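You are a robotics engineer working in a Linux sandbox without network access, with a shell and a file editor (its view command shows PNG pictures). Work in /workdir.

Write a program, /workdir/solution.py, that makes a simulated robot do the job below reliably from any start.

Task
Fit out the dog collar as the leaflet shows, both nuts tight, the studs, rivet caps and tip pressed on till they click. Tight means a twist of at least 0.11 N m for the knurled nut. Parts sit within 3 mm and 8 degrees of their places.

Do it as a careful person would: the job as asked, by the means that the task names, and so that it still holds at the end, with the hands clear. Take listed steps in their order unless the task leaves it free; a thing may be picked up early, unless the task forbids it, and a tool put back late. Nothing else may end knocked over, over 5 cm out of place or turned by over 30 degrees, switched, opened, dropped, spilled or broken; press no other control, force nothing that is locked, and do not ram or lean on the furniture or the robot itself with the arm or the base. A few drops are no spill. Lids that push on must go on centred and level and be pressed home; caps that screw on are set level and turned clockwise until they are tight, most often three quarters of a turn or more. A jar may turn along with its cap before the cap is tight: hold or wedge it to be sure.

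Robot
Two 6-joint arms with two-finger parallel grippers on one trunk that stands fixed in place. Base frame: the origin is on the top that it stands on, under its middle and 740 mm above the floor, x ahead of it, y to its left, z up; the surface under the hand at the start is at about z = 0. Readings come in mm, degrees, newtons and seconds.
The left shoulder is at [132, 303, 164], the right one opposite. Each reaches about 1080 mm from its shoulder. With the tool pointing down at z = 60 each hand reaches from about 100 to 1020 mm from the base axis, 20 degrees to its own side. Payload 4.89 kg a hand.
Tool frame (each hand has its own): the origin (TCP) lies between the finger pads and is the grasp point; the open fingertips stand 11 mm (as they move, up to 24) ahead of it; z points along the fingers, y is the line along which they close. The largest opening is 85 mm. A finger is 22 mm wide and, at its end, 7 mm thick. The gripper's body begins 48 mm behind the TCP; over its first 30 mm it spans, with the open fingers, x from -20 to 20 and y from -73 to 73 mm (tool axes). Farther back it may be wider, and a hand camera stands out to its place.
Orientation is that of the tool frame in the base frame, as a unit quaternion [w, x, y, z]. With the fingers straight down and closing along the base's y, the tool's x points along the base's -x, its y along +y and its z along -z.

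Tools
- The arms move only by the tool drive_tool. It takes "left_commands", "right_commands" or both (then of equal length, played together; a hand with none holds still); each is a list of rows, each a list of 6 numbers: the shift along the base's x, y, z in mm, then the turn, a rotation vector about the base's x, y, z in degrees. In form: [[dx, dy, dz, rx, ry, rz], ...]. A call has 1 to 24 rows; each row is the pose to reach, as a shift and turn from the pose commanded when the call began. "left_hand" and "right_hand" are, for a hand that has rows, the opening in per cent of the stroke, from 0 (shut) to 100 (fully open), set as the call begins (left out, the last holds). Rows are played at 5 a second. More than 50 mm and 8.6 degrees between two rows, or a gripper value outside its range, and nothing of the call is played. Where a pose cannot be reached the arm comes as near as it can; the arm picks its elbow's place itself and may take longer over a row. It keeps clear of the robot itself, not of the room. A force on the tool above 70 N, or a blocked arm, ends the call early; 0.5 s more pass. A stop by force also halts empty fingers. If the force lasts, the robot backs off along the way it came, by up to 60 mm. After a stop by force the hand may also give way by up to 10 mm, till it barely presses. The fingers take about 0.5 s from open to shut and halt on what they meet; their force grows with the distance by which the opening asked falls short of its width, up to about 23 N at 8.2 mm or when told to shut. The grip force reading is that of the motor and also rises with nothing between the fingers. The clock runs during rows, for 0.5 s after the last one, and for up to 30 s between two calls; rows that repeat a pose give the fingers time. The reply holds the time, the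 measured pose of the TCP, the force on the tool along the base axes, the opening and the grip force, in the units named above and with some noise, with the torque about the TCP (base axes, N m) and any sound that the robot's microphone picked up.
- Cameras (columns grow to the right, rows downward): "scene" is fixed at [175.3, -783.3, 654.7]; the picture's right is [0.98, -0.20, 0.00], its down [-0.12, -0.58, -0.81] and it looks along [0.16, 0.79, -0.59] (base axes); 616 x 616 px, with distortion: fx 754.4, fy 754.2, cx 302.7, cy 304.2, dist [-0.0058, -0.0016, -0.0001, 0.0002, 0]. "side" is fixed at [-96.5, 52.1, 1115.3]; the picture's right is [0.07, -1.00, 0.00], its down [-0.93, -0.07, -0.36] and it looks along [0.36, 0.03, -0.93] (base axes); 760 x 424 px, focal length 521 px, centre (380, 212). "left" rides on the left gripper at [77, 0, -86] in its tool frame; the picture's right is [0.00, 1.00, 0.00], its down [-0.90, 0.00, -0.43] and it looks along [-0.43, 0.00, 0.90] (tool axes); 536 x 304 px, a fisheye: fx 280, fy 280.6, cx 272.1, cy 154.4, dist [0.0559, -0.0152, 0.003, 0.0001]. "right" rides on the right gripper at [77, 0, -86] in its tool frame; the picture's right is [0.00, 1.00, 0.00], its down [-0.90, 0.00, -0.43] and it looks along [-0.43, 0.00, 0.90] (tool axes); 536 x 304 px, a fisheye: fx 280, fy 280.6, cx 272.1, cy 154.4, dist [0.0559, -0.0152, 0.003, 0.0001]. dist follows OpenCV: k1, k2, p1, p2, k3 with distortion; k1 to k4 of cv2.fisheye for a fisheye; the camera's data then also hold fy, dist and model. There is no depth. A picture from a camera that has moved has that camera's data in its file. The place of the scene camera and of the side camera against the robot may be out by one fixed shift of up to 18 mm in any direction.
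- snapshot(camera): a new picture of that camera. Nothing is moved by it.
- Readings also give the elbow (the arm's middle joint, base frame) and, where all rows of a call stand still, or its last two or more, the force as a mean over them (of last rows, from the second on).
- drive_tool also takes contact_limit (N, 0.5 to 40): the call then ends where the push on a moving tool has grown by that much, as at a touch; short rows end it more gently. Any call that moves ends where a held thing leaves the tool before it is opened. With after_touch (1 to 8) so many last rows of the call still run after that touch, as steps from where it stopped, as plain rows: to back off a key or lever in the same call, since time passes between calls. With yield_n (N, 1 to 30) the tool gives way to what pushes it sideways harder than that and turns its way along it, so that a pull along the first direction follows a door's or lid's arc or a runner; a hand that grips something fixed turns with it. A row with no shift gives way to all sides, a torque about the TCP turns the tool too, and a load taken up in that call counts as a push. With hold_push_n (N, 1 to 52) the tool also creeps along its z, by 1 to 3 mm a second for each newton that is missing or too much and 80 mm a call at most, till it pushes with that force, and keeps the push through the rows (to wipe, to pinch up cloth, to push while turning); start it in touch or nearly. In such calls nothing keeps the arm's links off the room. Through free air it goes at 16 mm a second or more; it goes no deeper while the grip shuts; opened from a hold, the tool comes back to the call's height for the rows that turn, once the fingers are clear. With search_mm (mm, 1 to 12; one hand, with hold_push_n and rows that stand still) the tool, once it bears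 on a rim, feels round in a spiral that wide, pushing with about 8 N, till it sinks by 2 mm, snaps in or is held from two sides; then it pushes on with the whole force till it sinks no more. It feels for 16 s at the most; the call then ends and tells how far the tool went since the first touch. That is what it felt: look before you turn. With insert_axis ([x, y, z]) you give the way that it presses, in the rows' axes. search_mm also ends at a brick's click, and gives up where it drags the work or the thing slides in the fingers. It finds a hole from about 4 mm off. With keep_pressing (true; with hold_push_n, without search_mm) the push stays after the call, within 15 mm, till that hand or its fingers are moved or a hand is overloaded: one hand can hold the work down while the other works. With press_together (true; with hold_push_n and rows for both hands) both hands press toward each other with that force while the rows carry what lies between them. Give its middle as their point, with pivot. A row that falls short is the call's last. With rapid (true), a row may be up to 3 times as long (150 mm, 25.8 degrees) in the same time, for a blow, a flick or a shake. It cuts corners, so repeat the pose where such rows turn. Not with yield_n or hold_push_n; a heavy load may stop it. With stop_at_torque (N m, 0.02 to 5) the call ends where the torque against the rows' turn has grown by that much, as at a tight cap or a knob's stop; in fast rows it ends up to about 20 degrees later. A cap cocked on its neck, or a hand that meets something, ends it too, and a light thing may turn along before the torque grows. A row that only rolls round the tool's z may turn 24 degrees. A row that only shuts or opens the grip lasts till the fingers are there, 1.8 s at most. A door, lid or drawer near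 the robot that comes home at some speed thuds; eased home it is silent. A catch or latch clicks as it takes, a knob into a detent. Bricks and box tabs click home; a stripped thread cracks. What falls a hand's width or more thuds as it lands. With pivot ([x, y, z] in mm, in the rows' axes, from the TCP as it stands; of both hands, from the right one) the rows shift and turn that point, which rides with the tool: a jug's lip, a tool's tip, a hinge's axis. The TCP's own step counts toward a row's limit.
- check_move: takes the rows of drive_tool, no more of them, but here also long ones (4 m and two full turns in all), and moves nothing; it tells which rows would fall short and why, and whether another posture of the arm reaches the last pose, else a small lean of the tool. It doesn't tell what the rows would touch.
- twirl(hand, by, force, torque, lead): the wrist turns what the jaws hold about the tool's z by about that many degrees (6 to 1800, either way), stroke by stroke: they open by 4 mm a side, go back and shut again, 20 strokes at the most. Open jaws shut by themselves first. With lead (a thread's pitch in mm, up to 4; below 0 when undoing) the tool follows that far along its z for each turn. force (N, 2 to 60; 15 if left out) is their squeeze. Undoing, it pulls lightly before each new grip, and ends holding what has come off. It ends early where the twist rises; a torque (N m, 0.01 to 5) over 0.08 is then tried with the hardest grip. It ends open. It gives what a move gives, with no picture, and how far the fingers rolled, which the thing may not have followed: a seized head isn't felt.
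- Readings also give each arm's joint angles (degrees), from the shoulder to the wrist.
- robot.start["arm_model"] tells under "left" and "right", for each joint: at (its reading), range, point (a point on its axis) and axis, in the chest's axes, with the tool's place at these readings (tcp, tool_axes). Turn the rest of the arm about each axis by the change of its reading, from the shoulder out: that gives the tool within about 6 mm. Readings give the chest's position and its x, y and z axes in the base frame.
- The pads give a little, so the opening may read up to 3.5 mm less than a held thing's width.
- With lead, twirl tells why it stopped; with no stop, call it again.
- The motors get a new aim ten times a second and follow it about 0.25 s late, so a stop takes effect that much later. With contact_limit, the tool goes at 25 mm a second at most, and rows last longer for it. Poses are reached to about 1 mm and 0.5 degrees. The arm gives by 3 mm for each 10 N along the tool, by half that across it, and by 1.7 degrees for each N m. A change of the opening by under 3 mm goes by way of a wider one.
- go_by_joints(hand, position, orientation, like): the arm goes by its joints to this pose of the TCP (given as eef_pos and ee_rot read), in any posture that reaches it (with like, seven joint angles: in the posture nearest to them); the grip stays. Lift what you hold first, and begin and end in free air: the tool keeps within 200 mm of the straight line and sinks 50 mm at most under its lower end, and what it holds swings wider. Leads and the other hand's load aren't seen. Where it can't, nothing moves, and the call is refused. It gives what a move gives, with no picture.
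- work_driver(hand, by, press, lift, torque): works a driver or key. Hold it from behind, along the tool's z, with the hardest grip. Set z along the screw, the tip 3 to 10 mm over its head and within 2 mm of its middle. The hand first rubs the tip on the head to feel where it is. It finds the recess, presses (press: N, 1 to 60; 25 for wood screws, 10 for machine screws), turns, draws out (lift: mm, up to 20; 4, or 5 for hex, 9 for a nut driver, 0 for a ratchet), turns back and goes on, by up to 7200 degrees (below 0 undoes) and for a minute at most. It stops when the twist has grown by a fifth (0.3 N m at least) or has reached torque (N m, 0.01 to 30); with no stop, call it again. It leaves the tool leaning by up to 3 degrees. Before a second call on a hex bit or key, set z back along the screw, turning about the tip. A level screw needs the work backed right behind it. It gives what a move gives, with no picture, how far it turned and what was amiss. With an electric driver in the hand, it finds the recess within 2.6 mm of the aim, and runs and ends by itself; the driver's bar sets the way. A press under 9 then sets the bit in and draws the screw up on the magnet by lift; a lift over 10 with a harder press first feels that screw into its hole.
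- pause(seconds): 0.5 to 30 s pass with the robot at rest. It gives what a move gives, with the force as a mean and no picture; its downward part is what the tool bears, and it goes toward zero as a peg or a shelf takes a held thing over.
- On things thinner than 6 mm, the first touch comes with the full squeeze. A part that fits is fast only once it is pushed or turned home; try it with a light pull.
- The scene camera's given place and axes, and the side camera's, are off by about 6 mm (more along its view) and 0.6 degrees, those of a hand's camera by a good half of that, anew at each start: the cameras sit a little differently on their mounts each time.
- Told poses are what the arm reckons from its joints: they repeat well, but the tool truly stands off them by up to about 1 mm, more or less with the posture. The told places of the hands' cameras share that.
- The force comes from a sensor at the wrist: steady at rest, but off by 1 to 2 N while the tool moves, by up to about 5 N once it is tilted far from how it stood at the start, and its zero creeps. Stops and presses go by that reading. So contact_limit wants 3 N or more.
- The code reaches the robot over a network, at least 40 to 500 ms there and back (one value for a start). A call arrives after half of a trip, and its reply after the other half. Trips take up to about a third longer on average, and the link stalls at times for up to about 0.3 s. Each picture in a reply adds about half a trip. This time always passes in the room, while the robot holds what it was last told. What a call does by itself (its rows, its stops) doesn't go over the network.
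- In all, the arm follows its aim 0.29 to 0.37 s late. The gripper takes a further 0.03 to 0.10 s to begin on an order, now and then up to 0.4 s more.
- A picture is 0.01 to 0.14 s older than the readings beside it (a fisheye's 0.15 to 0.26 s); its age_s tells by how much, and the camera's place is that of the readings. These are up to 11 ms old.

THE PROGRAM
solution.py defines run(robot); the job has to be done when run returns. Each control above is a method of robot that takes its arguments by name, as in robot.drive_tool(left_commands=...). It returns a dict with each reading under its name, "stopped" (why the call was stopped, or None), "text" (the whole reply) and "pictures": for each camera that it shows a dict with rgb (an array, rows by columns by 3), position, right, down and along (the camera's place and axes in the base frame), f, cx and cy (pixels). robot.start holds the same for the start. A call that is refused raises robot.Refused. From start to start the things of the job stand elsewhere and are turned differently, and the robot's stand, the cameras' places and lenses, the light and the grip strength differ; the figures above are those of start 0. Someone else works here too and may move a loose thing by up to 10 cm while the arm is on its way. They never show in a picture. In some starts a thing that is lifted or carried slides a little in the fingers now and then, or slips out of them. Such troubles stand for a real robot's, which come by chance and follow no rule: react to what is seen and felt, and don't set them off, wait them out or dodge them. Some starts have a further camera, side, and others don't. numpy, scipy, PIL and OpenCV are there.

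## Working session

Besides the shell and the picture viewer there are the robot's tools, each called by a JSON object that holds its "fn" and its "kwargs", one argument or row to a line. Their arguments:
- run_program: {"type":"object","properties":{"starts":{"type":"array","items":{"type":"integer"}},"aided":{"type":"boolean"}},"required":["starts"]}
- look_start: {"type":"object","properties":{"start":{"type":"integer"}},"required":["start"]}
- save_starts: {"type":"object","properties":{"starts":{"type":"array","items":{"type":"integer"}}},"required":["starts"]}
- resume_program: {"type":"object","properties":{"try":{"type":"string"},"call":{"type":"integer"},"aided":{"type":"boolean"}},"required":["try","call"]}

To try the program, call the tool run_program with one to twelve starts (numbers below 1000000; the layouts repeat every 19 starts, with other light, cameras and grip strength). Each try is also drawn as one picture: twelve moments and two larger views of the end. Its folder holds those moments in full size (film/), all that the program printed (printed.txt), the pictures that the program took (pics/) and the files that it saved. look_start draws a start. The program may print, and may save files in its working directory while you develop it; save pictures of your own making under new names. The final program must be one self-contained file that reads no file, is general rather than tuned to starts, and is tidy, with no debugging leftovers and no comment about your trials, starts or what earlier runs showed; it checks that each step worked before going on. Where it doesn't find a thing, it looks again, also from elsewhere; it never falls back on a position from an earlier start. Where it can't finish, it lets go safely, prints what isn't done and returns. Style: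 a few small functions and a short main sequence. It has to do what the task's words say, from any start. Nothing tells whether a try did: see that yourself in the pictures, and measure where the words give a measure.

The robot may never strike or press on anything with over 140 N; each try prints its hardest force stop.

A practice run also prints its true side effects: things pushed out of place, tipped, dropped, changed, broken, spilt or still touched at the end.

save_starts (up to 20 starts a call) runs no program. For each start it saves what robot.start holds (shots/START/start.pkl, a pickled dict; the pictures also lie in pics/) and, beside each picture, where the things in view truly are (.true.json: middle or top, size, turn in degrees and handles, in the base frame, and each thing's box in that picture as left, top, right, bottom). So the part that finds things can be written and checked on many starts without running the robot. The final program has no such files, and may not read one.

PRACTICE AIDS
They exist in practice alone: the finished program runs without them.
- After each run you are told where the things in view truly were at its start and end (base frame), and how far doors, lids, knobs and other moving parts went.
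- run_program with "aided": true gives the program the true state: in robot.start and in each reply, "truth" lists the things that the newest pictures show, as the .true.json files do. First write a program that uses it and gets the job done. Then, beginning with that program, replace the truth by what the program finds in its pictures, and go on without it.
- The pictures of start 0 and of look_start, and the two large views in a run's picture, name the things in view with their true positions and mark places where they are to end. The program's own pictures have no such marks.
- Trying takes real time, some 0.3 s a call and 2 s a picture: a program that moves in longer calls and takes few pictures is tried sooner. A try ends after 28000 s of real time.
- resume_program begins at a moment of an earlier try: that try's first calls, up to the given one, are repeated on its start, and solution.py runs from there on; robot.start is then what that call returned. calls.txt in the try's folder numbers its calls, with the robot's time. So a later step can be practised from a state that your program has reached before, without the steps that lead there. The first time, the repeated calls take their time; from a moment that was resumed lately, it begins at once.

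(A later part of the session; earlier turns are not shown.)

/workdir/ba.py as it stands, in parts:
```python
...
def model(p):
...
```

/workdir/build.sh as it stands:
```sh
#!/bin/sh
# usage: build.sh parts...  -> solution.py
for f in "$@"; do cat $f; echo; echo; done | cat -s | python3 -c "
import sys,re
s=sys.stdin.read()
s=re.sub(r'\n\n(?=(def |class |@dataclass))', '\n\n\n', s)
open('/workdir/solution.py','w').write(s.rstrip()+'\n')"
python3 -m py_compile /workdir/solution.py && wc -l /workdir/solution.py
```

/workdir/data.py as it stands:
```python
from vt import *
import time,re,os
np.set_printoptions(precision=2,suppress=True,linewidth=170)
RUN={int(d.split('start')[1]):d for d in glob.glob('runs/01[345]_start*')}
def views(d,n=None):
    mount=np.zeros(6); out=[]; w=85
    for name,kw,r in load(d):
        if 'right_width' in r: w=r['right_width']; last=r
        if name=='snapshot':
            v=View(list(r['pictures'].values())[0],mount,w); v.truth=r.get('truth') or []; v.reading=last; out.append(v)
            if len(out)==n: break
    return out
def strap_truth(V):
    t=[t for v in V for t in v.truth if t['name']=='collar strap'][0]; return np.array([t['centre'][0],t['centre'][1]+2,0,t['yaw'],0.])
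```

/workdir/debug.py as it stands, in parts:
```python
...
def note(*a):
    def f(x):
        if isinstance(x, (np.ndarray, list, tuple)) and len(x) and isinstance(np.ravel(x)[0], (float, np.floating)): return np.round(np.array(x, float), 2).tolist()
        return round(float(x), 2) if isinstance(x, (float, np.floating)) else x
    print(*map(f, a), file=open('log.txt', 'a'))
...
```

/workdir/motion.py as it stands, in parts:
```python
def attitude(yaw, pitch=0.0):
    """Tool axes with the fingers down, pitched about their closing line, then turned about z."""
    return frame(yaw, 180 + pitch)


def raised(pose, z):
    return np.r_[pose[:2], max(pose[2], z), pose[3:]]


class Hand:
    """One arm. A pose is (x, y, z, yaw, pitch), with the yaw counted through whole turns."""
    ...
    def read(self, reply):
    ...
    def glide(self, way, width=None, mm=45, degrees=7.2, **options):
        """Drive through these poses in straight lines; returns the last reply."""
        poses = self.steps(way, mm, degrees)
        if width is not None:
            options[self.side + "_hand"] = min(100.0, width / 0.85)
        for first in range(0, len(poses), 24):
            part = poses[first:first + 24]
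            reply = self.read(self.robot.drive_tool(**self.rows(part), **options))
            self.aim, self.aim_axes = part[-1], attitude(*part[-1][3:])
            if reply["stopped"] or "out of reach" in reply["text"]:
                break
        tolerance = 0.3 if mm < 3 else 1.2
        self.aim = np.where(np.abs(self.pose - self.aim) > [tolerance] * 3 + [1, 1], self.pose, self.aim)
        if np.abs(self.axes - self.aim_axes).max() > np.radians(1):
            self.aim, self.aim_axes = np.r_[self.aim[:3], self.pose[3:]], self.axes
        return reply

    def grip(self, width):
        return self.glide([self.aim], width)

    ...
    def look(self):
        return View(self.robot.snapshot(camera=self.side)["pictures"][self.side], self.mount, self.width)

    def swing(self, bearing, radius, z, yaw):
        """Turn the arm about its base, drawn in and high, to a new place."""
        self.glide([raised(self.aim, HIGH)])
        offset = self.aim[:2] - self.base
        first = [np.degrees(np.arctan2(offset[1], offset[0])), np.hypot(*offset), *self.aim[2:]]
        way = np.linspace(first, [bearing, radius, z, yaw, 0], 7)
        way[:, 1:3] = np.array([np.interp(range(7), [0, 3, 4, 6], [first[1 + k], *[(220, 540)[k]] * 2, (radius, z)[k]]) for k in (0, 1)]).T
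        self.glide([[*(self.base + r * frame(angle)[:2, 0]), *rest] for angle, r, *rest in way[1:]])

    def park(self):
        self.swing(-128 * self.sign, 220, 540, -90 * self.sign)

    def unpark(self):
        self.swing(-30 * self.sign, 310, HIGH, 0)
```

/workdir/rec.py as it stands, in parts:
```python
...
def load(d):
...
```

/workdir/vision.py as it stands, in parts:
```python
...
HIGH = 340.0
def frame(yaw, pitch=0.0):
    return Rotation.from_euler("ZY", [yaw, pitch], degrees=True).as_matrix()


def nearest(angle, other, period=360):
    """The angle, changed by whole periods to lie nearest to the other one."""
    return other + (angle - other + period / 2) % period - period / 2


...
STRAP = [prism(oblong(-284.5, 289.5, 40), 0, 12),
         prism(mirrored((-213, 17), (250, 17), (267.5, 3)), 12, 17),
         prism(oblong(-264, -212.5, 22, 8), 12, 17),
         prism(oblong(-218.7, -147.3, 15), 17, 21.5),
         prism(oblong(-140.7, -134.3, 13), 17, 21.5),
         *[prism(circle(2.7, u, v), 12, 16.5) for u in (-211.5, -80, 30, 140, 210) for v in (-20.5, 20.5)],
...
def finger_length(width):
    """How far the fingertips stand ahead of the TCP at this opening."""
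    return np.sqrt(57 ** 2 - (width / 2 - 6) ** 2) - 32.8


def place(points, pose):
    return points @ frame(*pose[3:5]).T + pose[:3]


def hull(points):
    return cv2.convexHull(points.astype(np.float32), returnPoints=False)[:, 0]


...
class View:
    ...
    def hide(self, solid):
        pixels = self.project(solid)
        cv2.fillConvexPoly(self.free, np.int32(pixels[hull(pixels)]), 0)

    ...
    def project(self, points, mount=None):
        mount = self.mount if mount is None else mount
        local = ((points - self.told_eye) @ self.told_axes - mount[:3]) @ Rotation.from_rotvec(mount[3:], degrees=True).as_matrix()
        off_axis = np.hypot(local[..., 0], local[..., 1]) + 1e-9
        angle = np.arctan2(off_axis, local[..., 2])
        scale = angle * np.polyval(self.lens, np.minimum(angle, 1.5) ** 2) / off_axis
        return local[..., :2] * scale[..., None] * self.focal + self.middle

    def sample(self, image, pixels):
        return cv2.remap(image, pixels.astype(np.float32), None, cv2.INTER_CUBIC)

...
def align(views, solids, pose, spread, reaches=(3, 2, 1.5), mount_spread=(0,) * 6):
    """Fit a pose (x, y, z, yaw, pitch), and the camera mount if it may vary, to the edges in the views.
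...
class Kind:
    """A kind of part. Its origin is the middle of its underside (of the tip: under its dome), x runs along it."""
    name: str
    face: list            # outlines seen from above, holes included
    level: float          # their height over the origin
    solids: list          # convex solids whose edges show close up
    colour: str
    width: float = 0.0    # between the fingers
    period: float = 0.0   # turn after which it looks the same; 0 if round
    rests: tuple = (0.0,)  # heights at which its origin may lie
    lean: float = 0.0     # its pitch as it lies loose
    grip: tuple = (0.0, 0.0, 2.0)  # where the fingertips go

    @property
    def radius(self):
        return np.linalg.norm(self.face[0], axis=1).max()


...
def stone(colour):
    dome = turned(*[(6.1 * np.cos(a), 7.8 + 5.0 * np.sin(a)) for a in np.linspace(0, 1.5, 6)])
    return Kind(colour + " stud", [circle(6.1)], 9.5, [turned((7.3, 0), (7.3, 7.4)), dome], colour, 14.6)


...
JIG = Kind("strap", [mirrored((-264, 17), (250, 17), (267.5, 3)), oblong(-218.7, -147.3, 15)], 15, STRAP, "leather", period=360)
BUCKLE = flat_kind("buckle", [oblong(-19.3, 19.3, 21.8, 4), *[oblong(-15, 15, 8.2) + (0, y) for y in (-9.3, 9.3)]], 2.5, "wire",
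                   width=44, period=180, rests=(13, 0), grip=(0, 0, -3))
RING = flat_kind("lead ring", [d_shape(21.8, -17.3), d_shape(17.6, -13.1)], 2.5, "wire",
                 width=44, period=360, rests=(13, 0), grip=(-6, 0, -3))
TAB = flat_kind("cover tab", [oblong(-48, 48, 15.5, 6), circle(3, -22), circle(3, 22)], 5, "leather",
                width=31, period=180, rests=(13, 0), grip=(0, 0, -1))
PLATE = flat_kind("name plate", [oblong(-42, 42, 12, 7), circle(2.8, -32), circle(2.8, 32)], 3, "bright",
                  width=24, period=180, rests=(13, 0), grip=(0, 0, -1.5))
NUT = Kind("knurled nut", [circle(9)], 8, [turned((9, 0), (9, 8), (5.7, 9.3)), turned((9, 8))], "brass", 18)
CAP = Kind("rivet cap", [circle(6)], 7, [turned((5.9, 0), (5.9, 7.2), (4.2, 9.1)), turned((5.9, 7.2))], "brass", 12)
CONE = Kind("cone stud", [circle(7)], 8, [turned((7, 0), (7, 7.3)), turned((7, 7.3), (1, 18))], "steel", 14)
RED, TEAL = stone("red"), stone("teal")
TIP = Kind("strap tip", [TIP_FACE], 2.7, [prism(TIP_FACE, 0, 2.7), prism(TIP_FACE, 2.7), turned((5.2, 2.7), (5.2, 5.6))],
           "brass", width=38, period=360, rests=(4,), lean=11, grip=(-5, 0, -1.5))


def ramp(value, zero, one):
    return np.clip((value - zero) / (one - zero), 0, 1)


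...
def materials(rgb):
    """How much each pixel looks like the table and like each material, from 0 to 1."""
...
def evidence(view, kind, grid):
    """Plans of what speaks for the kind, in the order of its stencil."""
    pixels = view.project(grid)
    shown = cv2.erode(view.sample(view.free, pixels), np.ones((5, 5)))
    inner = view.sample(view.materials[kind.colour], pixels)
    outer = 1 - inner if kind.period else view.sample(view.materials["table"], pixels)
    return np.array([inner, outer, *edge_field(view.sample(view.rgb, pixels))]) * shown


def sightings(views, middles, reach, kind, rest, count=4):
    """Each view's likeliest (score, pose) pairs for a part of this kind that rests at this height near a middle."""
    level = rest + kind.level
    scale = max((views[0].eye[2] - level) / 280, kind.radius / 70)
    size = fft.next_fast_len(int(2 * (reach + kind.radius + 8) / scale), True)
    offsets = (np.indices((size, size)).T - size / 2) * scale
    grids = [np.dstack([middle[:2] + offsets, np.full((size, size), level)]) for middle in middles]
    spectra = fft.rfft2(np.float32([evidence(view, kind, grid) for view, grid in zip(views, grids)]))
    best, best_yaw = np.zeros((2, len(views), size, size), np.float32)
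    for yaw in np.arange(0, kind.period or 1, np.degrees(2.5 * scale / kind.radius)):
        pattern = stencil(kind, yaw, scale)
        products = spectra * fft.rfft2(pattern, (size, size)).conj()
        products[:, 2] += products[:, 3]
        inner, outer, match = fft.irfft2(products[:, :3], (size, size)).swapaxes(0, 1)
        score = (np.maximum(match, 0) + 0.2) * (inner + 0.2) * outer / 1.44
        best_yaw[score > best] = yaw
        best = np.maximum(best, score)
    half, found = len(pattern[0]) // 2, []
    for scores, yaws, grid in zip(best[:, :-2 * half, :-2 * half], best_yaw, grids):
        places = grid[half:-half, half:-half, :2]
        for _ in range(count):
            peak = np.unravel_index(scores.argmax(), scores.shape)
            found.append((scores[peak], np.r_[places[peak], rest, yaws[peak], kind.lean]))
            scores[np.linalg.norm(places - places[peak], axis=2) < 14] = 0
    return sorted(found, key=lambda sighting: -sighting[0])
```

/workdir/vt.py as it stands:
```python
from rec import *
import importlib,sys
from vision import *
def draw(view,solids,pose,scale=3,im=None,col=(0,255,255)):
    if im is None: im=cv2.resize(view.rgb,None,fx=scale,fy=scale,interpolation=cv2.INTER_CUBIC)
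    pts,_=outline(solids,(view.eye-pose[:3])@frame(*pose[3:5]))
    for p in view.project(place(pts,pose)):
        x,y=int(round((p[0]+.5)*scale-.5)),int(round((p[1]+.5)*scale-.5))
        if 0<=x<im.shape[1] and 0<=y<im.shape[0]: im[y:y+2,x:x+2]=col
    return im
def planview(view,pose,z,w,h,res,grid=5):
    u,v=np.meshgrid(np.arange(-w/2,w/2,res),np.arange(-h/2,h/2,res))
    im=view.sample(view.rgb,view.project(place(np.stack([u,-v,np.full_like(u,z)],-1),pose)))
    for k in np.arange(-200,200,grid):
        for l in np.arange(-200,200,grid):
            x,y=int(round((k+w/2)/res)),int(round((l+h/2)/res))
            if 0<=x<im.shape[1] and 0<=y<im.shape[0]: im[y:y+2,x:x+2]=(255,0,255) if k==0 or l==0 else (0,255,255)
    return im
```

```bash
cd /workdir && python3 - <<'E'
s=open('/workdir/vision.py').read()
s=s.replace('''def sightings(views, middles, reach, kind, rest, count=4):
    """Each view's likeliest (score, pose) pairs for a part of this kind that rests at this height near a middle."""''','''def sightings(views, middles, reach, kind, rest, count=4, yaws=None):
    """Each view's likeliest (score, pose) pairs for a part of this kind that rests at this height near a middle."""''')
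s=s.replace("for yaw in np.arange(0, kind.period or 1, np.degrees(2.5 * scale / kind.radius)):","for yaw in yaws or np.arange(0, kind.period or 1, np.degrees(2.5 * scale / kind.radius)):")
s=s.replace("for scores, yaws, grid in zip(","for scores, turns, grid in zip(").replace("rest, yaws[peak], kind.lean","rest, turns[peak], kind.lean")
s=s.replace('outer = 1 - inner if kind.period else','outer = 1 - inner if kind.period or grid[0, 0, 2] > kind.level else')
s=s.replace("grip=(0, 0, -1.5))\nNUT","grip=(0, 0, -0.8))\nNUT")
s=s.replace("def ramp(value","PARTS = [BUCKLE, RING, TAB, PLATE, NUT, CAP, CONE, RED, TEAL, TIP]\n\n\ndef ramp(value")
s=s.replace('''    grip: tuple =''','''    snaps: bool = False
    least: float = 0.4    # lowest score that a sighting of it may have
    grip: tuple =''')
s=s.replace('colour, 14.6)','colour, 14.6, snaps=True)').replace('"brass", 12)','"brass", 12, snaps=True)').replace('"steel", 14)','"steel", 14, snaps=True, least=0.2)').replace('lean=11,','lean=11, snaps=True,')
s=s.replace("rests=(13, 0), grip=(0, 0, -3))","rests=(13, 0), least=0.25, grip=(0, 0, -3))").replace("rests=(13, 0), grip=(-6, 0, -3))","rests=(13, 0), least=0.25, grip=(-6, 0, -3))")
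open('/workdir/vision.py','w').write(s)
s=open('/workdir/motion.py').read()
i=s.index('        tolerance = 0.3'); j=s.index('        if np.abs(self.axes - self.aim_axes)')
s=s[:i]+'''        miss = np.r_[(self.pose - self.aim)[:3], 0, 0]
        self.aim = self.aim + miss * np.where(np.abs(miss) > 1.2, 1, 0.3)
'''+s[j:]
i=s.index('    def swing(')
s=s[:i]+'''    def park(self):
        """Turn the arm about its base to the back, drawn in and high."""
        self.glide([raised(self.aim, HIGH)])
        x, y = self.aim[:2] - self.base
        bearings = np.linspace(np.degrees(np.arctan2(y, x)), -128 * self.sign, 7)
        radii, heights = (np.interp(range(7), [0, 3], ends) for ends in ([np.hypot(x, y), 220], [self.aim[2], 540]))
        yaws = np.linspace(self.aim[3], -90 * self.sign, 7)
        self.glide([[*(self.base + radius * frame(bearing)[:2, 0]), z, yaw, 0]
                    for bearing, radius, z, yaw in zip(bearings, radii, heights, yaws)])
'''
open('/workdir/motion.py','w').write(s)
E
cat > job.py <<'E'
STEPS = [(BUCKLE, -239, 17), (RING, -129, 17), (TAB, -183, 21.5), (NUT, -205, 32), (NUT, -161, 32),
         (PLATE, 30, 17), (CAP, -2, 20), (CAP, 62, 20), (TEAL, -95, 17), (CONE, -63, 17), (RED, -31, 17),
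         (RED, 91, 17), (CONE, 123, 17), (TEAL, 155, 17), (TIP, 250, 17)]
LOOKOUTS = np.array([(390, 330, 250, 0, 5), (390, 100, 250, 0, 5), (390, -150, 250, 0, 5), (390, -400, 250, 0, 5),
                     (330, -520, 250, 0, 45), (320, -300, 250, 0, 45), (290, -110, 250, 0, 38),
                     (290, 110, 250, 0, 38), (290, 300, 250, 0, 38)], float)
CARRY = 72.0
YAWS = (-115, 145)
MARGIN = 9.0


class Mishap(Exception):
    """A step did not go as planned."""


def apart(pose, other):
    return np.hypot(pose[0] - other[0], pose[1] - other[1])


def backed(pose, distance):
    """The tool pose drawn back along the fingers."""
    return np.r_[pose[:3] - distance * attitude(*pose[3:])[:, 2], pose[3:]]


def lift(z):
    return np.array([0, 0, z, 0, 0])


@dataclass
class Lead:
    """A place where a part was seen."""
    score: float
    kind: Kind
    pose: np.ndarray


@dataclass
class Hold:
    """How a part sits in the hand."""
    kind: Kind
    offset: np.ndarray  # its origin in the tool frame
    turn: float         # its yaw less the tool's
    level: float        # the tool's pitch at which it is level

    def tool_pose(self, origin, yaw, lean=0.0):
        pitch = self.level + lean * np.cos(np.radians(self.turn))
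        return np.r_[origin[:3] - attitude(yaw, pitch) @ self.offset, yaw, pitch]


class Bench:
    """The hand at work, the strap with what is fitted to it, and the places where loose parts were seen."""

    def __init__(self, hand):
        self.hand, self.model, self.leads = hand, list(STRAP), []
        self.strap = np.array([390.0, 0, 0, -90, 0])

    def route(self, pose):
        """A way that keeps in front of the leaflet and away from the robot's own columns."""
        start, end = raised(self.hand.aim, CARRY), raised(pose, CARRY)
        low = 240 if min(start[1], end[1]) > -150 else 330
        lane = [np.r_[np.clip(p[0], low, max(low, self.strap[0])), p[1:]] for p in (start, end)]
        return [start, *(lane if apart(start, end) > 60 else []), end, pose]

    def go(self, pose, width=None):
        reply = self.hand.glide(self.route(pose), width)
        if reply["stopped"]:
            raise Mishap(reply["stopped"])

    def look_from(self, pose, width=None):
        self.go(pose, width)
        return self.hand.look()

    def along(self, pose):
        """The place in the strap's own frame."""
        return (pose[:3] - self.strap[:3]) @ frame(self.strap[3])

    def spot(self, u, z, strap=None):
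        strap = self.strap if strap is None else strap
        return np.r_[place(np.array([u, 0, z]), strap), strap[3], 0]


def find_strap(bench):
    """Find the strap from high up; returns the picture that shows it."""
    for y in (20, -200, 220):
        view = bench.look_from(np.array([390, y, HIGH, 0, 10]), 85)
        fits = [align([view], STRAP, pose, [20, 20, 0, 3, 0], (6, 4, 3, 2))
                for _, pose in sightings([view], [view.focus], 350, JIG, 0)]
        pose, share = max(fits, key=lambda fit: fit[1])
        if share > 0.56:
            bench.strap = np.r_[pose[:3], nearest(pose[3], 0), 0]
            return view
    raise Mishap("the strap was not found")


def calibrate(bench, far):
    """Fit the strap's place and the camera's mount to far views and to near views from three sides."""
    near = [bench.look_from(np.r_[bench.spot(-150, CARRY)[:3], yaw, 0]) for yaw in (0, -90, 90)]
    for views, reaches in ((far + near[:1], (6, 4, 3)), (far + near, (16, 12, 9, 7, 5, 3, 2, 1.5, 1.5))):
        bench.strap, share = align(views, STRAP, bench.strap, [8, 8, 0, 1, 0], reaches, [4, 4, 6, 0.4, 0.4, 0.4])
    note("CALIB", bench.strap, share, bench.hand.mount)  # dev
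    if share < 0.6:
        raise Mishap("the camera could not be calibrated on the strap")


def identify(views, middles, reach, kinds, rests=None):
    """Leads for parts of these kinds; of several at one place only the best is kept."""
    leads = []
    for kind in kinds:
        for rest in rests or kind.rests[:1]:
            found = sightings(views, middles, reach, kind, rest)
            for score, pose in found:
                again = [other for other, where in found if apart(pose, where) < 5][1:] or [0.5 * score]
                leads.append(Lead(0.7 * score + 0.3 * again[0] if len(views) > 1 else score, kind, pose))
    kept = []
    for lead in sorted(leads, key=lambda lead: -lead.score):
        if all(apart(lead.pose, other.pose) > max(lead.kind.radius, other.kind.radius, 12) * 0.8 for other in kept):
            kept.append(lead)
    return [lead for lead in kept if lead.score > lead.kind.least]


def lookalikes(kind):
    return [other for other in PARTS if abs(other.radius - kind.radius) < 5]


def note_leads(bench, leads):
    """Remember the leads that lie on the free table, those among the other job's things last."""
    for lead in leads:
        u, v, _ = bench.along(lead.pose)
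        if lead.pose[0] < bench.strap[0] + 230 and (abs(u) > 315 or abs(v) > 40):
            lead.score *= 0.5 if u < -430 else 1
            bench.leads.append(lead)


def survey(bench):
    far = [find_strap(bench)]
    views = [bench.look_from(pose) for pose in LOOKOUTS]
    calibrate(bench, far + views[:4])
    note_leads(bench, identify(views, [view.focus for view in views], 270, PARTS))
    for lead in bench.leads: note("LEAD", lead.kind.name, lead.score, lead.pose, true(lead.pose))  # dev


def leads_for(bench, kind):
    """Yield places to try for a part of this kind, best first, looking round again when they run out."""
    def remembered():
        while leads := [lead for lead in bench.leads if lead.kind is kind]:
            best = max(leads, key=lambda lead: lead.score)
            bench.leads = [lead for lead in bench.leads if lead is not best]
            yield best.pose

    yield from remembered()
    here = bench.hand.aim
    for pose in sorted(LOOKOUTS, key=lambda pose: apart(here, pose - [4 * pose[4] - 60, 0, 0, 0, 0])):
        view = bench.look_from(pose, 85)
        leads = identify([view], [view.focus], 300, lookalikes(kind), kind.rests)
        note_leads(bench, [lead for lead in leads if lead.kind is kind])
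        yield from remembered()


def locate(view, kind, guess):
    """The part's exact pose if the close view shows it near the guess."""
    for lead in identify([view], [guess], 12, lookalikes(kind), [guess[2]]):
        if lead.kind is kind:
            pose, share = align([view], kind.solids, lead.pose, [2, 2, 0, 4 * bool(kind.period), 0])
            note("LOCATE", kind.name, lead.score, share, pose, true(pose))  # dev
            if kind.colour == "wire" or share > 0.3:
                return lead.pose if kind.colour == "wire" else pose
    raise Mishap(f"no {kind.name} is there")


def grasp_pose(kind, pose, yaw, tilt, width):
    """The tool pose that grips the part; tilted fingers take it near their lower corner."""
    pitch = tilt + pose[4] * np.cos(np.radians(pose[3] - yaw))
    axes = attitude(yaw, pitch)
    shift = 11 - min(11, 1 + 1.3 / np.tan(np.radians(tilt + 1e-3)))
    tips = place(np.array(kind.grip, float), pose) + shift * axes[:, 0]
    tips[2] = max(tips[2], (0.9 if tilt else 0.3) + 11 * abs(axes[2, 0]))
    return np.r_[tips - finger_length(width) * axes[:, 2], yaw, pitch]


def crowding(view, kind, pose):
    """A function that tells what share of the room that the fingers need at a tool pose is not bare table."""
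    taken = np.where(view.free, 1 - view.materials["table"], 0.3).astype(np.float32)
    own = view.project(place(np.vstack(kind.solids) * (1.25, 1.25, 1.1), pose))
    cv2.fillConvexPoly(taken, np.int32(own[hull(own)]), 0)

    def share(grasp, width):
        x, y = np.meshgrid(np.linspace(-14, 14, 15), np.linspace(2, MARGIN / 2 + 11, 10) + width / 2)
        tips = np.dstack([np.r_[x, x], np.r_[y, -y], np.full((20, 15), finger_length(width))])
        points = (tips @ attitude(*grasp[3:]).T + grasp[:3]) * (1, 1, 0) + (0, 0, 5)
        return np.mean(view.sample(taken, view.project(points)) > 0.5)
    return share


def plan_grasp(bench, kind, pose, view=None):
    """The cheapest (tool pose, width, tilt) that the arm reaches and that leaves room for the fingers."""
    hand, options = bench.hand, []
    room = crowding(view, kind, pose) if view and not kind.period else lambda *_: 0
    behind = pose[0] > bench.strap[0]
    for turn in range(-450, 451, 90 if kind.colour == "wire" else 180) if kind.period else range(-105, 145, 15):
        crosswise = bool(kind.period) and (turn + 450) % 180 == 0 and kind.colour == "wire"
        yaw = pose[3] + turn + (90 if kind.period and kind.colour != "wire" else 0) if kind.period else turn
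        width = np.ptp(kind.face[0][:, 0]) if crosswise else kind.width
        for tilt in (0, 15, 25, 35, 45) if YAWS[0] <= yaw <= YAWS[1] else ():
            grasp = grasp_pose(kind, pose, yaw, tilt, width)
            if apart(backed(grasp, 260), hand.base) > 225 and not (behind and tilt):
                cost = 300 * room(grasp, width) + tilt + 50 * crosswise + abs(yaw) * (0.1 if behind else 0.02)
                options.append((cost, grasp, width, tilt))
    for _, grasp, width, tilt in sorted(options, key=lambda option: option[0]):
        if hand.reaches(bench.route(backed(grasp, 95)) + [grasp]):
            note("PLAN", grasp, width, tilt, "cost", _)  # dev
            return grasp, width, tilt
    raise Mishap(f"the {kind.name} is out of reach")


def pick(bench, kind, guess):
    """Take up the part near the guess; returns its hold and whether it can be seated like that."""
    hand = bench.hand
    hand.grip(kind.width + MARGIN)
    grasp, width, tilt = plan_grasp(bench, kind, guess)
    view = bench.look_from(backed(grasp, 95))
    pose = locate(view, kind, guess)
    grasp, width, tilt = plan_grasp(bench, kind, pose, view)
    bench.go(backed(grasp, 95), width + MARGIN)
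    hand.glide([backed(grasp, 28)], mm=20)
    pose = locate(hand.look(), kind, pose)
    yaw = nearest(pose[3], grasp[3], 90) if kind.period else grasp[3]
    grasp = grasp_pose(kind, pose, yaw, tilt, width)
    hand.glide([backed(grasp, 24), backed(grasp, 4), grasp], mm=4, contact_limit=5)
    if hand.pose[2] > grasp[2] + 2:
        hand.glide([backed(grasp, 40)])
        raise Mishap("the fingers met something")
    hand.grip(0)
    if not -3.5 < hand.width - width < 1.5:
        hand.grip(width + MARGIN)
        raise Mishap(f"the {kind.name} was missed")
    offset = (pose[:3] - hand.pose[:3]) @ hand.axes * (1, 0, 1)
    turn = nearest(pose[3] - yaw, 0) if kind.period else 0
    hand.glide([hand.aim + lift(20)], mm=10)
    return Hold(kind, offset, turn, tilt), width == kind.width and (not tilt or kind.snaps and not kind.period)


def free_place(bench, kind):
    """A bare piece of table in front of the strap, with room for the part and the fingers."""
    x, y = np.meshgrid(np.arange(90.0, bench.strap[0], 2), np.arange(-260.0, 300, 2))
    grid = np.dstack([x, y, np.full_like(x, 3)])
    handy = (x > 160) & (np.hypot(x - 60, np.abs(y) - 420) > 280)
    for side in (-60, 120, -160):
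        view = bench.look_from(np.array([300, side, 250, 0, max(bench.hand.aim[4], 10)]))
        pixels = view.project(grid)
        bare = (view.sample(view.materials["table"], pixels) > 0.4) & (view.sample(view.free, pixels) > 0)
        room = 2 * cv2.distanceTransform(np.pad(np.uint8(bare), 1), cv2.DIST_L2, 5)[1:-1, 1:-1] * handy
        if room.max() > max(kind.radius + 6, kind.width / 2 + 20):
            return grid.reshape(-1, 3)[room.argmax()]
    raise Mishap("there is no room to put the part down")


def put_down(bench, hold):
    """Set the held part on the table and remember where."""
    hand, kind = bench.hand, hold.kind
    origin = np.r_[free_place(bench, kind)[:2], kind.rests[-1]]
    pose = hold.tool_pose(origin, 0, kind.lean)
    bench.go(pose + lift(15))
    hand.glide([pose + lift(-2)], mm=1.5, contact_limit=3)
    hand.grip(hand.width + MARGIN)
    bench.leads.append(Lead(2, kind, np.r_[origin, hold.turn, kind.lean]))


def fetch(bench, kind):
    """Find a part of this kind and take it up in a grip that suits its seat."""
    for _, guess in zip(range(8), leads_for(bench, kind)):
        try:
            hold, ready = pick(bench, kind, guess)
        except Mishap as mishap:
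            note("PICK FAILED", mishap)  # dev
            continue
        if ready:
            return hold
        put_down(bench, hold)
    raise Mishap(f"no {kind.name} could be taken up")


def measure_hold(view, hold, yaw):
    """Where the picture shows the held part, and where it should be."""
    kind = hold.kind
    due = np.r_[view.tcp + view.tool_axes @ hold.offset, yaw + hold.turn, 0]
    score, pose = sightings([view], [due], 8, kind, due[2], 1, [due[3]])[0]
    pose[4] = 0
    fit, share = align([view], kind.solids, due, [1.5, 1.5, 0, bool(kind.period), 0])
    fit2, share2 = align([view], kind.solids, pose, [1.5, 1.5, 0, bool(kind.period), 0])
    note("HELD", kind.name, "sight", score, (pose - due)[:3] @ frame(yaw), "fit", share, (fit - due)[:3] @ frame(yaw), "fit2", share2, (fit2 - due)[:3] @ frame(yaw), due, true(due))  # dev
    return (pose if kind.colour == "wire" else fit if share > share2 - 0.05 else fit2), due


def aim_at_seat(bench, hold, u, z):
    """Carry the part over its seat; returns the tool pose that seats it, from one picture of both."""
    kind = hold.kind
    yaw = nearest(bench.strap[3] - hold.turn, 0) if kind.period else YAWS[1] - 10 if kind is NUT else 90
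    view = bench.look_from(hold.tool_pose(bench.spot(u, 42), yaw))
    part, due = measure_hold(view, hold, yaw)
    if apart(part, due) > 2:
        put_down(bench, hold)
        raise Mishap(f"the {kind.name} has slid in the fingers")
    view.hide(place(np.vstack(kind.solids), part))
    strap, share = align([view], bench.model, bench.strap, [1.5, 1.5, 1, 0.2, 0.1])
    note("STRAP", share, (bench.spot(u, z, strap) - bench.spot(u, z)))  # dev
    return np.r_[view.tcp + (bench.spot(u, z, strap) - part)[:3], yaw, hold.level]


def lower(hand, pose, depth, force, step=1.3):
    """Go down to this depth under the pose or till the part bears; tells whether a snap was heard."""
    return "snap" in hand.glide([pose + lift(-depth)], mm=step, contact_limit=force)["text"]


def tighten(hand):
    """Turn the nut down stroke by stroke till it is tight."""
    top = hand.aim.copy()
    for stroke in range(14):
        start = top + lift(-0.8 * min(stroke * 250 / 360, 6))
        if stroke:
            hand.grip(NUT.width + 8)
            hand.glide([np.r_[hand.aim[:3], top[3:]]], degrees=23)
            hand.glide([start])
            hand.grip(0)
        idle = hand.twist
        reply = hand.glide([hand.aim - [0, 0, 0, 250, 0]], degrees=23, stop_at_torque=0.13)
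        note("STROKE", stroke, idle, hand.twist, true(hand.pose))  # dev
        if stroke >= 7 and (reply["stopped"] or hand.twist - idle > 0.07):
            break
    hand.grip(NUT.width + 8)
    hand.glide([np.r_[hand.aim[:3], 90, 0]], degrees=23)
    hand.look(); note("OPEN", hand.twist, true(hand.pose))  # dev
    hand.grip(0)
    for k in range(10):
        hand.glide([hand.aim - [0, 0, 0, 12, 0]], degrees=6)
        hand.read(hand.robot.pause(seconds=0.6))
        hand.look(); note("TWIST", k, hand.twist, hand.push, true(hand.pose))  # dev
        if hand.twist > 0.19:
            break


def seat(bench, hold, u, z):
    """Set the held part on its seat, make it fast and let go."""
    hand, kind = bench.hand, hold.kind
    for _ in range(3):
        pose = aim_at_seat(bench, hold, u, z)
        hand.glide([np.r_[pose[:2], hand.aim[2], pose[3:]], pose + lift(min(12, 40 - z))], mm=4)
        snapped = lower(hand, pose, 1.5, 4)
        note("LOWERED", hand.pose - pose, hand.push, snapped)  # dev
        if hand.pose[2] < pose[2] + 2.8:
            break
    else:
        put_down(bench, hold)
        raise Mishap(f"the {kind.name} does not go on")
    if kind.snaps:
        snapped = lower(hand, pose, 5, 10) or snapped
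        note("PRESSED", hand.pose - pose, hand.push, snapped)  # dev
    if kind is NUT:
        tighten(hand)
    hand.grip(kind.width + MARGIN)
    return snapped or not kind.snaps


def inspect(bench, kind, u, z):
    """Check in a picture that the part sits in its place, and add it to the strap's model."""
    bench.hand.glide([bench.hand.aim + lift(10)], mm=5)
    view = bench.look_from(backed(bench.hand.aim, 40))
    due = bench.spot(u, z - 4.6 * (kind is NUT))
    score, pose = sightings([view], [due], 8, kind, due[2], 1, list(due[3] + np.arange(-12, 13, 2)) if kind.period else None)[0]
    pose[4] = 0
    fit, share = align([view], kind.solids, pose, [1.5, 1.5, 0, 2 * bool(kind.period), 0])
    note("SEATED", kind.name, score, pose - due, share, fit - due, due, true(due))  # dev
    local = np.r_[bench.along(fit), fit[3] - bench.strap[3], 0]
    bench.model += [place(solid, local) for solid in kind.solids]


def run(robot):
    Hand(robot, "left").park()
    bench = Bench(Hand(robot, "right"))
    bench.hand.glide([raised(bench.hand.aim, HIGH)])
    survey(bench)
    for kind, u, z in STEPS:
        for _ in range(3):
            try:
                note("=====", kind.name, u)  # dev
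                fast = seat(bench, fetch(bench, kind), u, z)
                inspect(bench, kind, u, z)
                if not fast: print("no snap", kind.name)
                break
            except Mishap as mishap:
                note("MISHAP", mishap); print(kind.name, mishap)  # dev
                for t in REC.truth or []: note('   ', t)  # dev
    bench.go(np.array([330, 0, 250, 0, 0.0]))
E
cat >> debug.py <<'E'
def true(p):
    T = REC.truth or []
    if not T: return ''
    t = min(T, key=lambda t: np.hypot(*(np.array(t['centre'][:2]) - p[:2])) + 3 * (t['name'] in ('collar strap', 'cover tab', 'name plate')))
    return f"TRUE {t['name']} {t['centre']} yaw {t['yaw']} tilt {t['tilt']} {t['foot_top_z']}" if np.hypot(*(np.array(t['centre'][:2]) - p[:2])) < 20 else 'TRUE none'
E
./build.sh vision.py motion.py job.py debug.py
cat > t_id.py <<'E'
from data import *
exec(open('solution.py').read().split('import pickle as _pk')[0])
M=pickle.load(open('mounts.pkl','rb'))
TN={'red stud':'stone stud','teal stud':'stone stud'}
for s in map(int,sys.argv[1:]):
    V=views(RUN[s],10); V[0].mount[:]=M[s][0]; T={(t['name'],*t['centre']):t for v in V[1:] for t in v.truth}.values()
    b=Bench(None); b.strap=M[s][1]; t0=time.time()
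    note_leads(b,identify(V[1:],[v.focus for v in V[1:]],270,PARTS)); o=[]; hit=set()
    for l in b.leads:
        t=min(T,key=lambda t:apart(t['centre'],l.pose))
        if apart(t['centre'],l.pose)<8 and t['name']==TN.get(l.kind.name,l.kind.name): hit.add(id(t)); o+=[f'low {l.kind.name[:4]} {l.score:.2f}'] if l.score<l.kind.least+.1 else []
        elif l.score>=sorted([m.score for m in b.leads if m.kind is l.kind])[::-1][:1 if l.kind.period else 2][-1]: o.append(f'FALSE {l.kind.name[:4]} {l.score:.2f} {l.pose[:2].round()}')
    print(s,len(b.leads),o,'MISSED',[(t['name'],t['centre']) for t in T if id(t) not in hit and t['name'] in [TN.get(k.name,k.name) for k in PARTS]],f'{time.time()-t0:.0f}s',flush=True)
E
(python3 t_id.py 0 1 2 3 4 5 6 7 8 9 > v/o1.txt &  python3 t_id.py 10 11 12 13 14 15 16 17 18 > v/o2.txt; wait); cat v/o1.txt v/o2.txt
```

```text
832 /workdir/solution.py
0 26 [] MISSED [] 28s
1 22 [] MISSED [] 27s
2 29 [] MISSED [] 27s
3 17 [] MISSED [] 26s
4 29 [] MISSED [] 27s
5 22 [] MISSED [] 27s
6 35 ['low rive 0.50', 'low teal 0.42'] MISSED [] 27s
7 28 [] MISSED [] 29s
8 25 [] MISSED [] 26s
9 30 ['low red  0.49', 'low rive 0.44'] MISSED [('rivet cap', [349.0, 186.0, 5.0])] 25s
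10 31 ['low buck 0.35'] MISSED [] 28s
11 28 ['low lead 0.31'] MISSED [('buckle', [244.0, 258.0, 16.0])] 27s
12 23 [] MISSED [] 27s
13 20 [] MISSED [('rivet cap', [227.0, 408.0, 5.0])] 27s
14 22 [] MISSED [] 27s
15 29 [] MISSED [] 27s
16 27 [] MISSED [] 25s
17 26 ['low buck 0.34'] MISSED [] 29s
18 27 [] MISSED [] 26s
```

```bash
cd /workdir && python3 - <<'E'
s=open('/workdir/job.py').read()
s=s.replace('''(330, -520, 250, 0, 45), (320, -300, 250, 0, 45), (290, -110, 250, 0, 38),
                     (290, 110, 250, 0, 38), (290, 300, 250, 0, 38)], float)''','''(330, -520, 250, 0, 45), (330, -310, 250, 0, 45), (320, -110, 250, 0, 42),
                     (320, 100, 250, 0, 42), (320, 300, 250, 0, 42)], float)''')
s=s.replace("    return [lead for lead in kept if lead.score > lead.kind.least]","    return [lead for lead in kept if lead.score > lead.kind.least * (0.7 if reach > 100 else 1)]")
s=s.replace('''    for lead in bench.leads: note(''','''    for lead in [l for l in bench.leads if l.score > l.kind.least]: note(''')
open('/workdir/job.py','w').write(s)
E
./build.sh vision.py motion.py job.py debug.py
```

```text
832 /workdir/solution.py
```

{"fn": "run_program", "kwargs": {
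  "starts": [19,6,17,18],
  "aided": true
}}

```text
start 19: the program ran to its end; ended at 945 s after 556 calls; force stops 0; side effects: none; picture: runs/016_start19/film.png
truly, at the start (base frame, mm): buckle middle [201.0, 323.0, 16.0], turned -85.0 degrees; lead ring middle [206.0, 259.0, 16.0], turned -85.0 degrees; cover tab middle [241.0, 184.0, 16.0], turned -85.0 degrees; name plate middle [186.0, 179.0, 15.0], turned -85.0 degrees; knurled nut middle [276.0, 66.0, 5.0], turned 92.0 degrees; rivet cap middle [260.0, 30.0, 5.0], turned 140.0 degrees; knurled nut middle [432.0, 84.0, 5.0], turned 30.0 degrees; rivet cap middle [53.0, 77.0, 5.0], turned -59.0 degrees; stone stud middle [200.0, -2.0, 7.0], turned 117.0 degrees; cone stud middle [407.0, 168.0, 9.0], turned -3.0 degrees; stone stud middle [221.0, -41.0, 7.0], turned 162.0 degrees; stone stud middle [461.0, 14.0, 7.0], turned 129.0 degrees; cone stud middle [418.0, 0.0, 9.0], turned 152.0 degrees; stone stud middle [161.0, -303.0, 7.0], turned -46.0 degrees; strap tip middle [248.0, -104.0, 5.0], turned -149.0 degrees; pattern card middle [544.0, 620.0, 76.0], turned -90.0 degrees
truly, at the end (base frame, mm): buckle middle [343.0, 288.0, 20.0], turned 91.0 degrees; lead ring middle [347.0, 178.0, 20.0], turned -90.0 degrees; cover tab middle [344.0, 232.0, 25.0], turned 89.0 degrees; name plate middle [345.0, 19.0, 19.0], turned 90.0 degrees; knurled nut middle [345.0, 210.0, 33.0], turned -163.0 degrees; rivet cap middle [345.0, -13.0, 25.0], turned -130.0 degrees; knurled nut middle [345.0, 254.0, 33.0], turned 128.0 degrees; rivet cap middle [345.0, 51.0, 25.0], turned 27.0 degrees; stone stud middle [345.0, -106.0, 24.0], turned -154.0 degrees; cone stud middle [345.0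, -74.0, 26.0], turned 86.0 degrees; stone stud middle [345.0, -42.0, 24.0], turned -108.0 degrees; stone stud middle [345.0, 80.0, 24.0], turned -141.0 degrees; cone stud middle [345.0, 112.0, 26.0], turned -118.0 degrees; stone stud middle [345.0, 144.0, 24.0], turned 14.0 degrees; strap tip middle [218.0, 41.0, 5.0], turned 180.0 degrees; collar strap middle [345.0, 47.0, 22.0], turned -90.0 degrees
strap tip the strap tip does not go on
strap tip the strap tip does not go on
strap tip the strap tip does not go on
real 1361 from 19:05:46

start 6: the program ran to its end; ended at 991 s after 641 calls; force stops 0; side effects: none; picture: runs/016_start6/film.png
truly, at the start (base frame, mm): buckle middle [257.0, 20.0, 16.0], turned -89.0 degrees; lead ring middle [258.0, -45.0, 16.0], turned -89.0 degrees; cover tab middle [287.0, -122.0, 16.0], turned -89.0 degrees; name plate middle [231.0, -123.0, 15.0], turned -89.0 degrees; knurled nut middle [460.0, 109.0, 5.0], turned -166.0 degrees; rivet cap middle [183.0, -415.0, 5.0], turned -176.0 degrees; knurled nut middle [370.0, 152.0, 5.0], turned 8.0 degrees; rivet cap middle [342.0, -71.0, 5.0], turned 4.0 degrees; stone stud middle [232.0, -275.0, 7.0], turned 63.0 degrees; cone stud middle [282.0, -330.0, 9.0], turned 172.0 degrees; stone stud middle [295.0, -602.0, 7.0], turned -37.0 degrees; stone stud middle [217.0, -344.0, 7.0], turned -23.0 degrees; cone stud middle [274.0, -214.0, 9.0], turned -66.0 degrees; stone stud middle [264.0, -456.0, 7.0], turned 148.0 degrees; strap tip middle [171.0, -514.0, 5.0], turned -41.0 degrees; pattern card middle [646.0, -139.0, 76.0], turned -93.0 degrees
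truly, at the end (base frame, mm): buckle middle [396.0, -10.0, 20.0], turned 90.0 degrees; lead ring middle [395.0, -120.0, 20.0], turned -90.0 degrees; cover tab middle [395.0, -66.0, 25.0], turned 90.0 degrees; name plate middle [395.0, -280.0, 19.0], turned 90.0 degrees; knurled nut middle [395.0, -45.0, 33.0], turned -47.0 degrees; rivet cap middle [395.0, -248.0, 25.0], turned -85.0 degrees; knurled nut middle [395.0, -89.0, 33.0], turned 140.0 degrees; rivet cap middle [395.0, -312.0, 25.0], turned 94.0 degrees; stone stud middle [395.0, -155.0, 24.0], turned 153.0 degrees; cone stud middle [395.0, -373.0, 26.0], turned -99.0 degrees; stone stud middle [395.0, -341.0, 24.0], turned 57.0 degrees; stone stud middle [395.0, -219.0, 24.0], turned 52.0 degrees; cone stud middle [395.0, -187.0, 26.0], turned 24.0 degrees; stone stud middle [395.0, -405.0, 24.0], turned -122.0 degrees; strap tip middle [222.0, 138.0, 5.0], turned 0.0 degrees; parts rest middle [258.0, -62.0, 7.0], turned -89.0 degrees
strap tip the strap tip does not go on
strap tip the strap tip has slid in the fingers
strap tip the strap tip does not go on
real 1353 from 19:05:46

start 17: the program ran to its end; ended at 976 s after 601 calls; force stops 0; side effects: none; picture: runs/016_start17/film.png
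truly, at the start (base frame, mm): buckle middle [275.0, 202.0, 16.0], turned -90.0 degrees; lead ring middle [275.0, 138.0, 16.0], turned -90.0 degrees; cover tab middle [303.0, 60.0, 16.0], turned -90.0 degrees; name plate middle [247.0, 60.0, 15.0], turned -90.0 degrees; knurled nut middle [506.0, 239.0, 5.0], turned 171.0 degrees; rivet cap middle [463.0, 46.0, 5.0], turned 88.0 degrees; knurled nut middle [472.0, 184.0, 5.0], turned -136.0 degrees; rivet cap middle [273.0, -173.0, 5.0], turned -168.0 degrees; stone stud middle [481.0, 112.0, 7.0], turned 105.0 degrees; cone stud middle [152.0, 86.0, 9.0], turned -153.0 degrees; stone stud middle [297.0, -263.0, 7.0], turned -57.0 degrees; stone stud middle [134.0, -57.0, 7.0], turned -48.0 degrees; cone stud middle [221.0, -206.0, 9.0], turned -42.0 degrees; stone stud middle [307.0, -37.0, 7.0], turned -134.0 degrees; strap tip middle [296.0, -88.0, 5.0], turned -16.0 degrees; pattern card middle [610.0, 62.0, 76.0], turned -86.0 degrees
truly, at the end (base frame, mm): buckle middle [395.0, 189.0, 20.0], turned 91.0 degrees; lead ring middle [395.0, 79.0, 20.0], turned -90.0 degrees; cover tab middle [396.0, 134.0, 25.0], turned 90.0 degrees; name plate middle [395.0, -80.0, 19.0], turned 90.0 degrees; knurled nut middle [395.0, 155.0, 33.0], turned -80.0 degrees; rivet cap middle [395.0, -48.0, 25.0], turned 178.0 degrees; knurled nut middle [395.0, 111.0, 33.0], turned -26.0 degrees; rivet cap middle [395.0, -112.0, 25.0], turned -40.0 degrees; stone stud middle [395.0, 45.0, 24.0], turned -165.0 degrees; cone stud middle [395.0, 13.0, 26.0], turned -64.0 degrees; stone stud middle [395.0, -19.0, 24.0], turned 33.0 degrees; stone stud middle [395.0, -141.0, 24.0], turned 42.0 degrees; cone stud middle [395.0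, -173.0, 26.0], turned 48.0 degrees; stone stud middle [395.0, -205.0, 24.0], turned -44.0 degrees; strap tip middle [250.0, -154.0, 5.0], turned 0.0 degrees; collar strap middle [395.0, -52.0, 22.0], turned -90.0 degrees
knurled nut stopped in row 1 (right hand): the held thing left the tool; the commanded pose is now the measured one
rivet cap stopped in row 14 (right hand): the held thing left the tool; the commanded pose is now the measured one
strap tip the strap tip does not go on
strap tip the strap tip does not go on
strap tip the strap tip does not go on
real 1330 from 19:05:47

start 18: the program ran to its end; ended at 1202 s after 975 calls; force stops 0; side effects: none; picture: runs/016_start18/film.png
truly, at the start (base frame, mm): buckle middle [185.0, 363.0, 16.0], turned -97.0 degrees; lead ring middle [178.0, 299.0, 16.0], turned -97.0 degrees; cover tab middle [197.0, 219.0, 16.0], turned -97.0 degrees; name plate middle [141.0, 225.0, 15.0], turned -97.0 degrees; knurled nut middle [80.0, 234.0, 5.0], turned 26.0 degrees; rivet cap middle [191.0, 58.0, 5.0], turned -169.0 degrees; knurled nut middle [147.0, 132.0, 5.0], turned 22.0 degrees; rivet cap middle [73.0, 135.0, 5.0], turned 49.0 degrees; stone stud middle [414.0, 118.0, 7.0], turned -10.0 degrees; cone stud middle [223.0, -327.0, 9.0], turned -80.0 degrees; stone stud middle [219.0, 10.0, 7.0], turned 155.0 degrees; stone stud middle [257.0, -283.0, 7.0], turned -56.0 degrees; cone stud middle [198.0, -100.0, 9.0], turned 54.0 degrees; stone stud middle [112.0, -183.0, 7.0], turned 101.0 degrees; strap tip middle [164.0, 16.0, 5.0], turned 93.0 degrees; leaflet middle [518.0, -184.0, 133.0], turned -90.0 degrees
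truly, at the end (base frame, mm): buckle middle [182.0, 362.0, 13.0], turned -98.0 degrees; lead ring middle [297.0, 227.0, 20.0], turned -89.0 degrees; cover tab middle [295.0, 282.0, 25.0], turned 90.0 degrees; name plate middle [295.0, 69.0, 19.0], turned 90.0 degrees; knurled nut middle [295.0, 304.0, 33.0], turned 141.0 degrees; rivet cap middle [295.0, 37.0, 25.0], turned -78.0 degrees; knurled nut middle [295.0, 260.0, 33.0], turned 136.0 degrees; rivet cap middle [295.0, 101.0, 25.0], turned 139.0 degrees; stone stud middle [295.0, 194.0, 24.0], turned 79.0 degrees; cone stud middle [295.0, 162.0, 26.0], turned -6.0 degrees; stone stud middle [295.0, 130.0, 24.0], turned -115.0 degrees; stone stud middle [295.0, 8.0, 24.0], turned 34.0 degrees; cone stud middle [295.0, -24.0, 26.0], turned 144.0 degrees; stone stud middle [295.0, -56.0, 24.0], turned -168.0 degrees; strap tip middle [192.0, 90.0, 5.0], turned 180.0 degrees; collar strap middle [295.0, 97.0, 22.0], turned -90.0 degrees
buckle no buckle could be taken up
buckle no buckle could be taken up
buckle no buckle could be taken up
strap tip the strap tip does not go on
strap tip the strap tip does not go on
strap tip the strap tip does not go on
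real 1602 from 19:05:48
```

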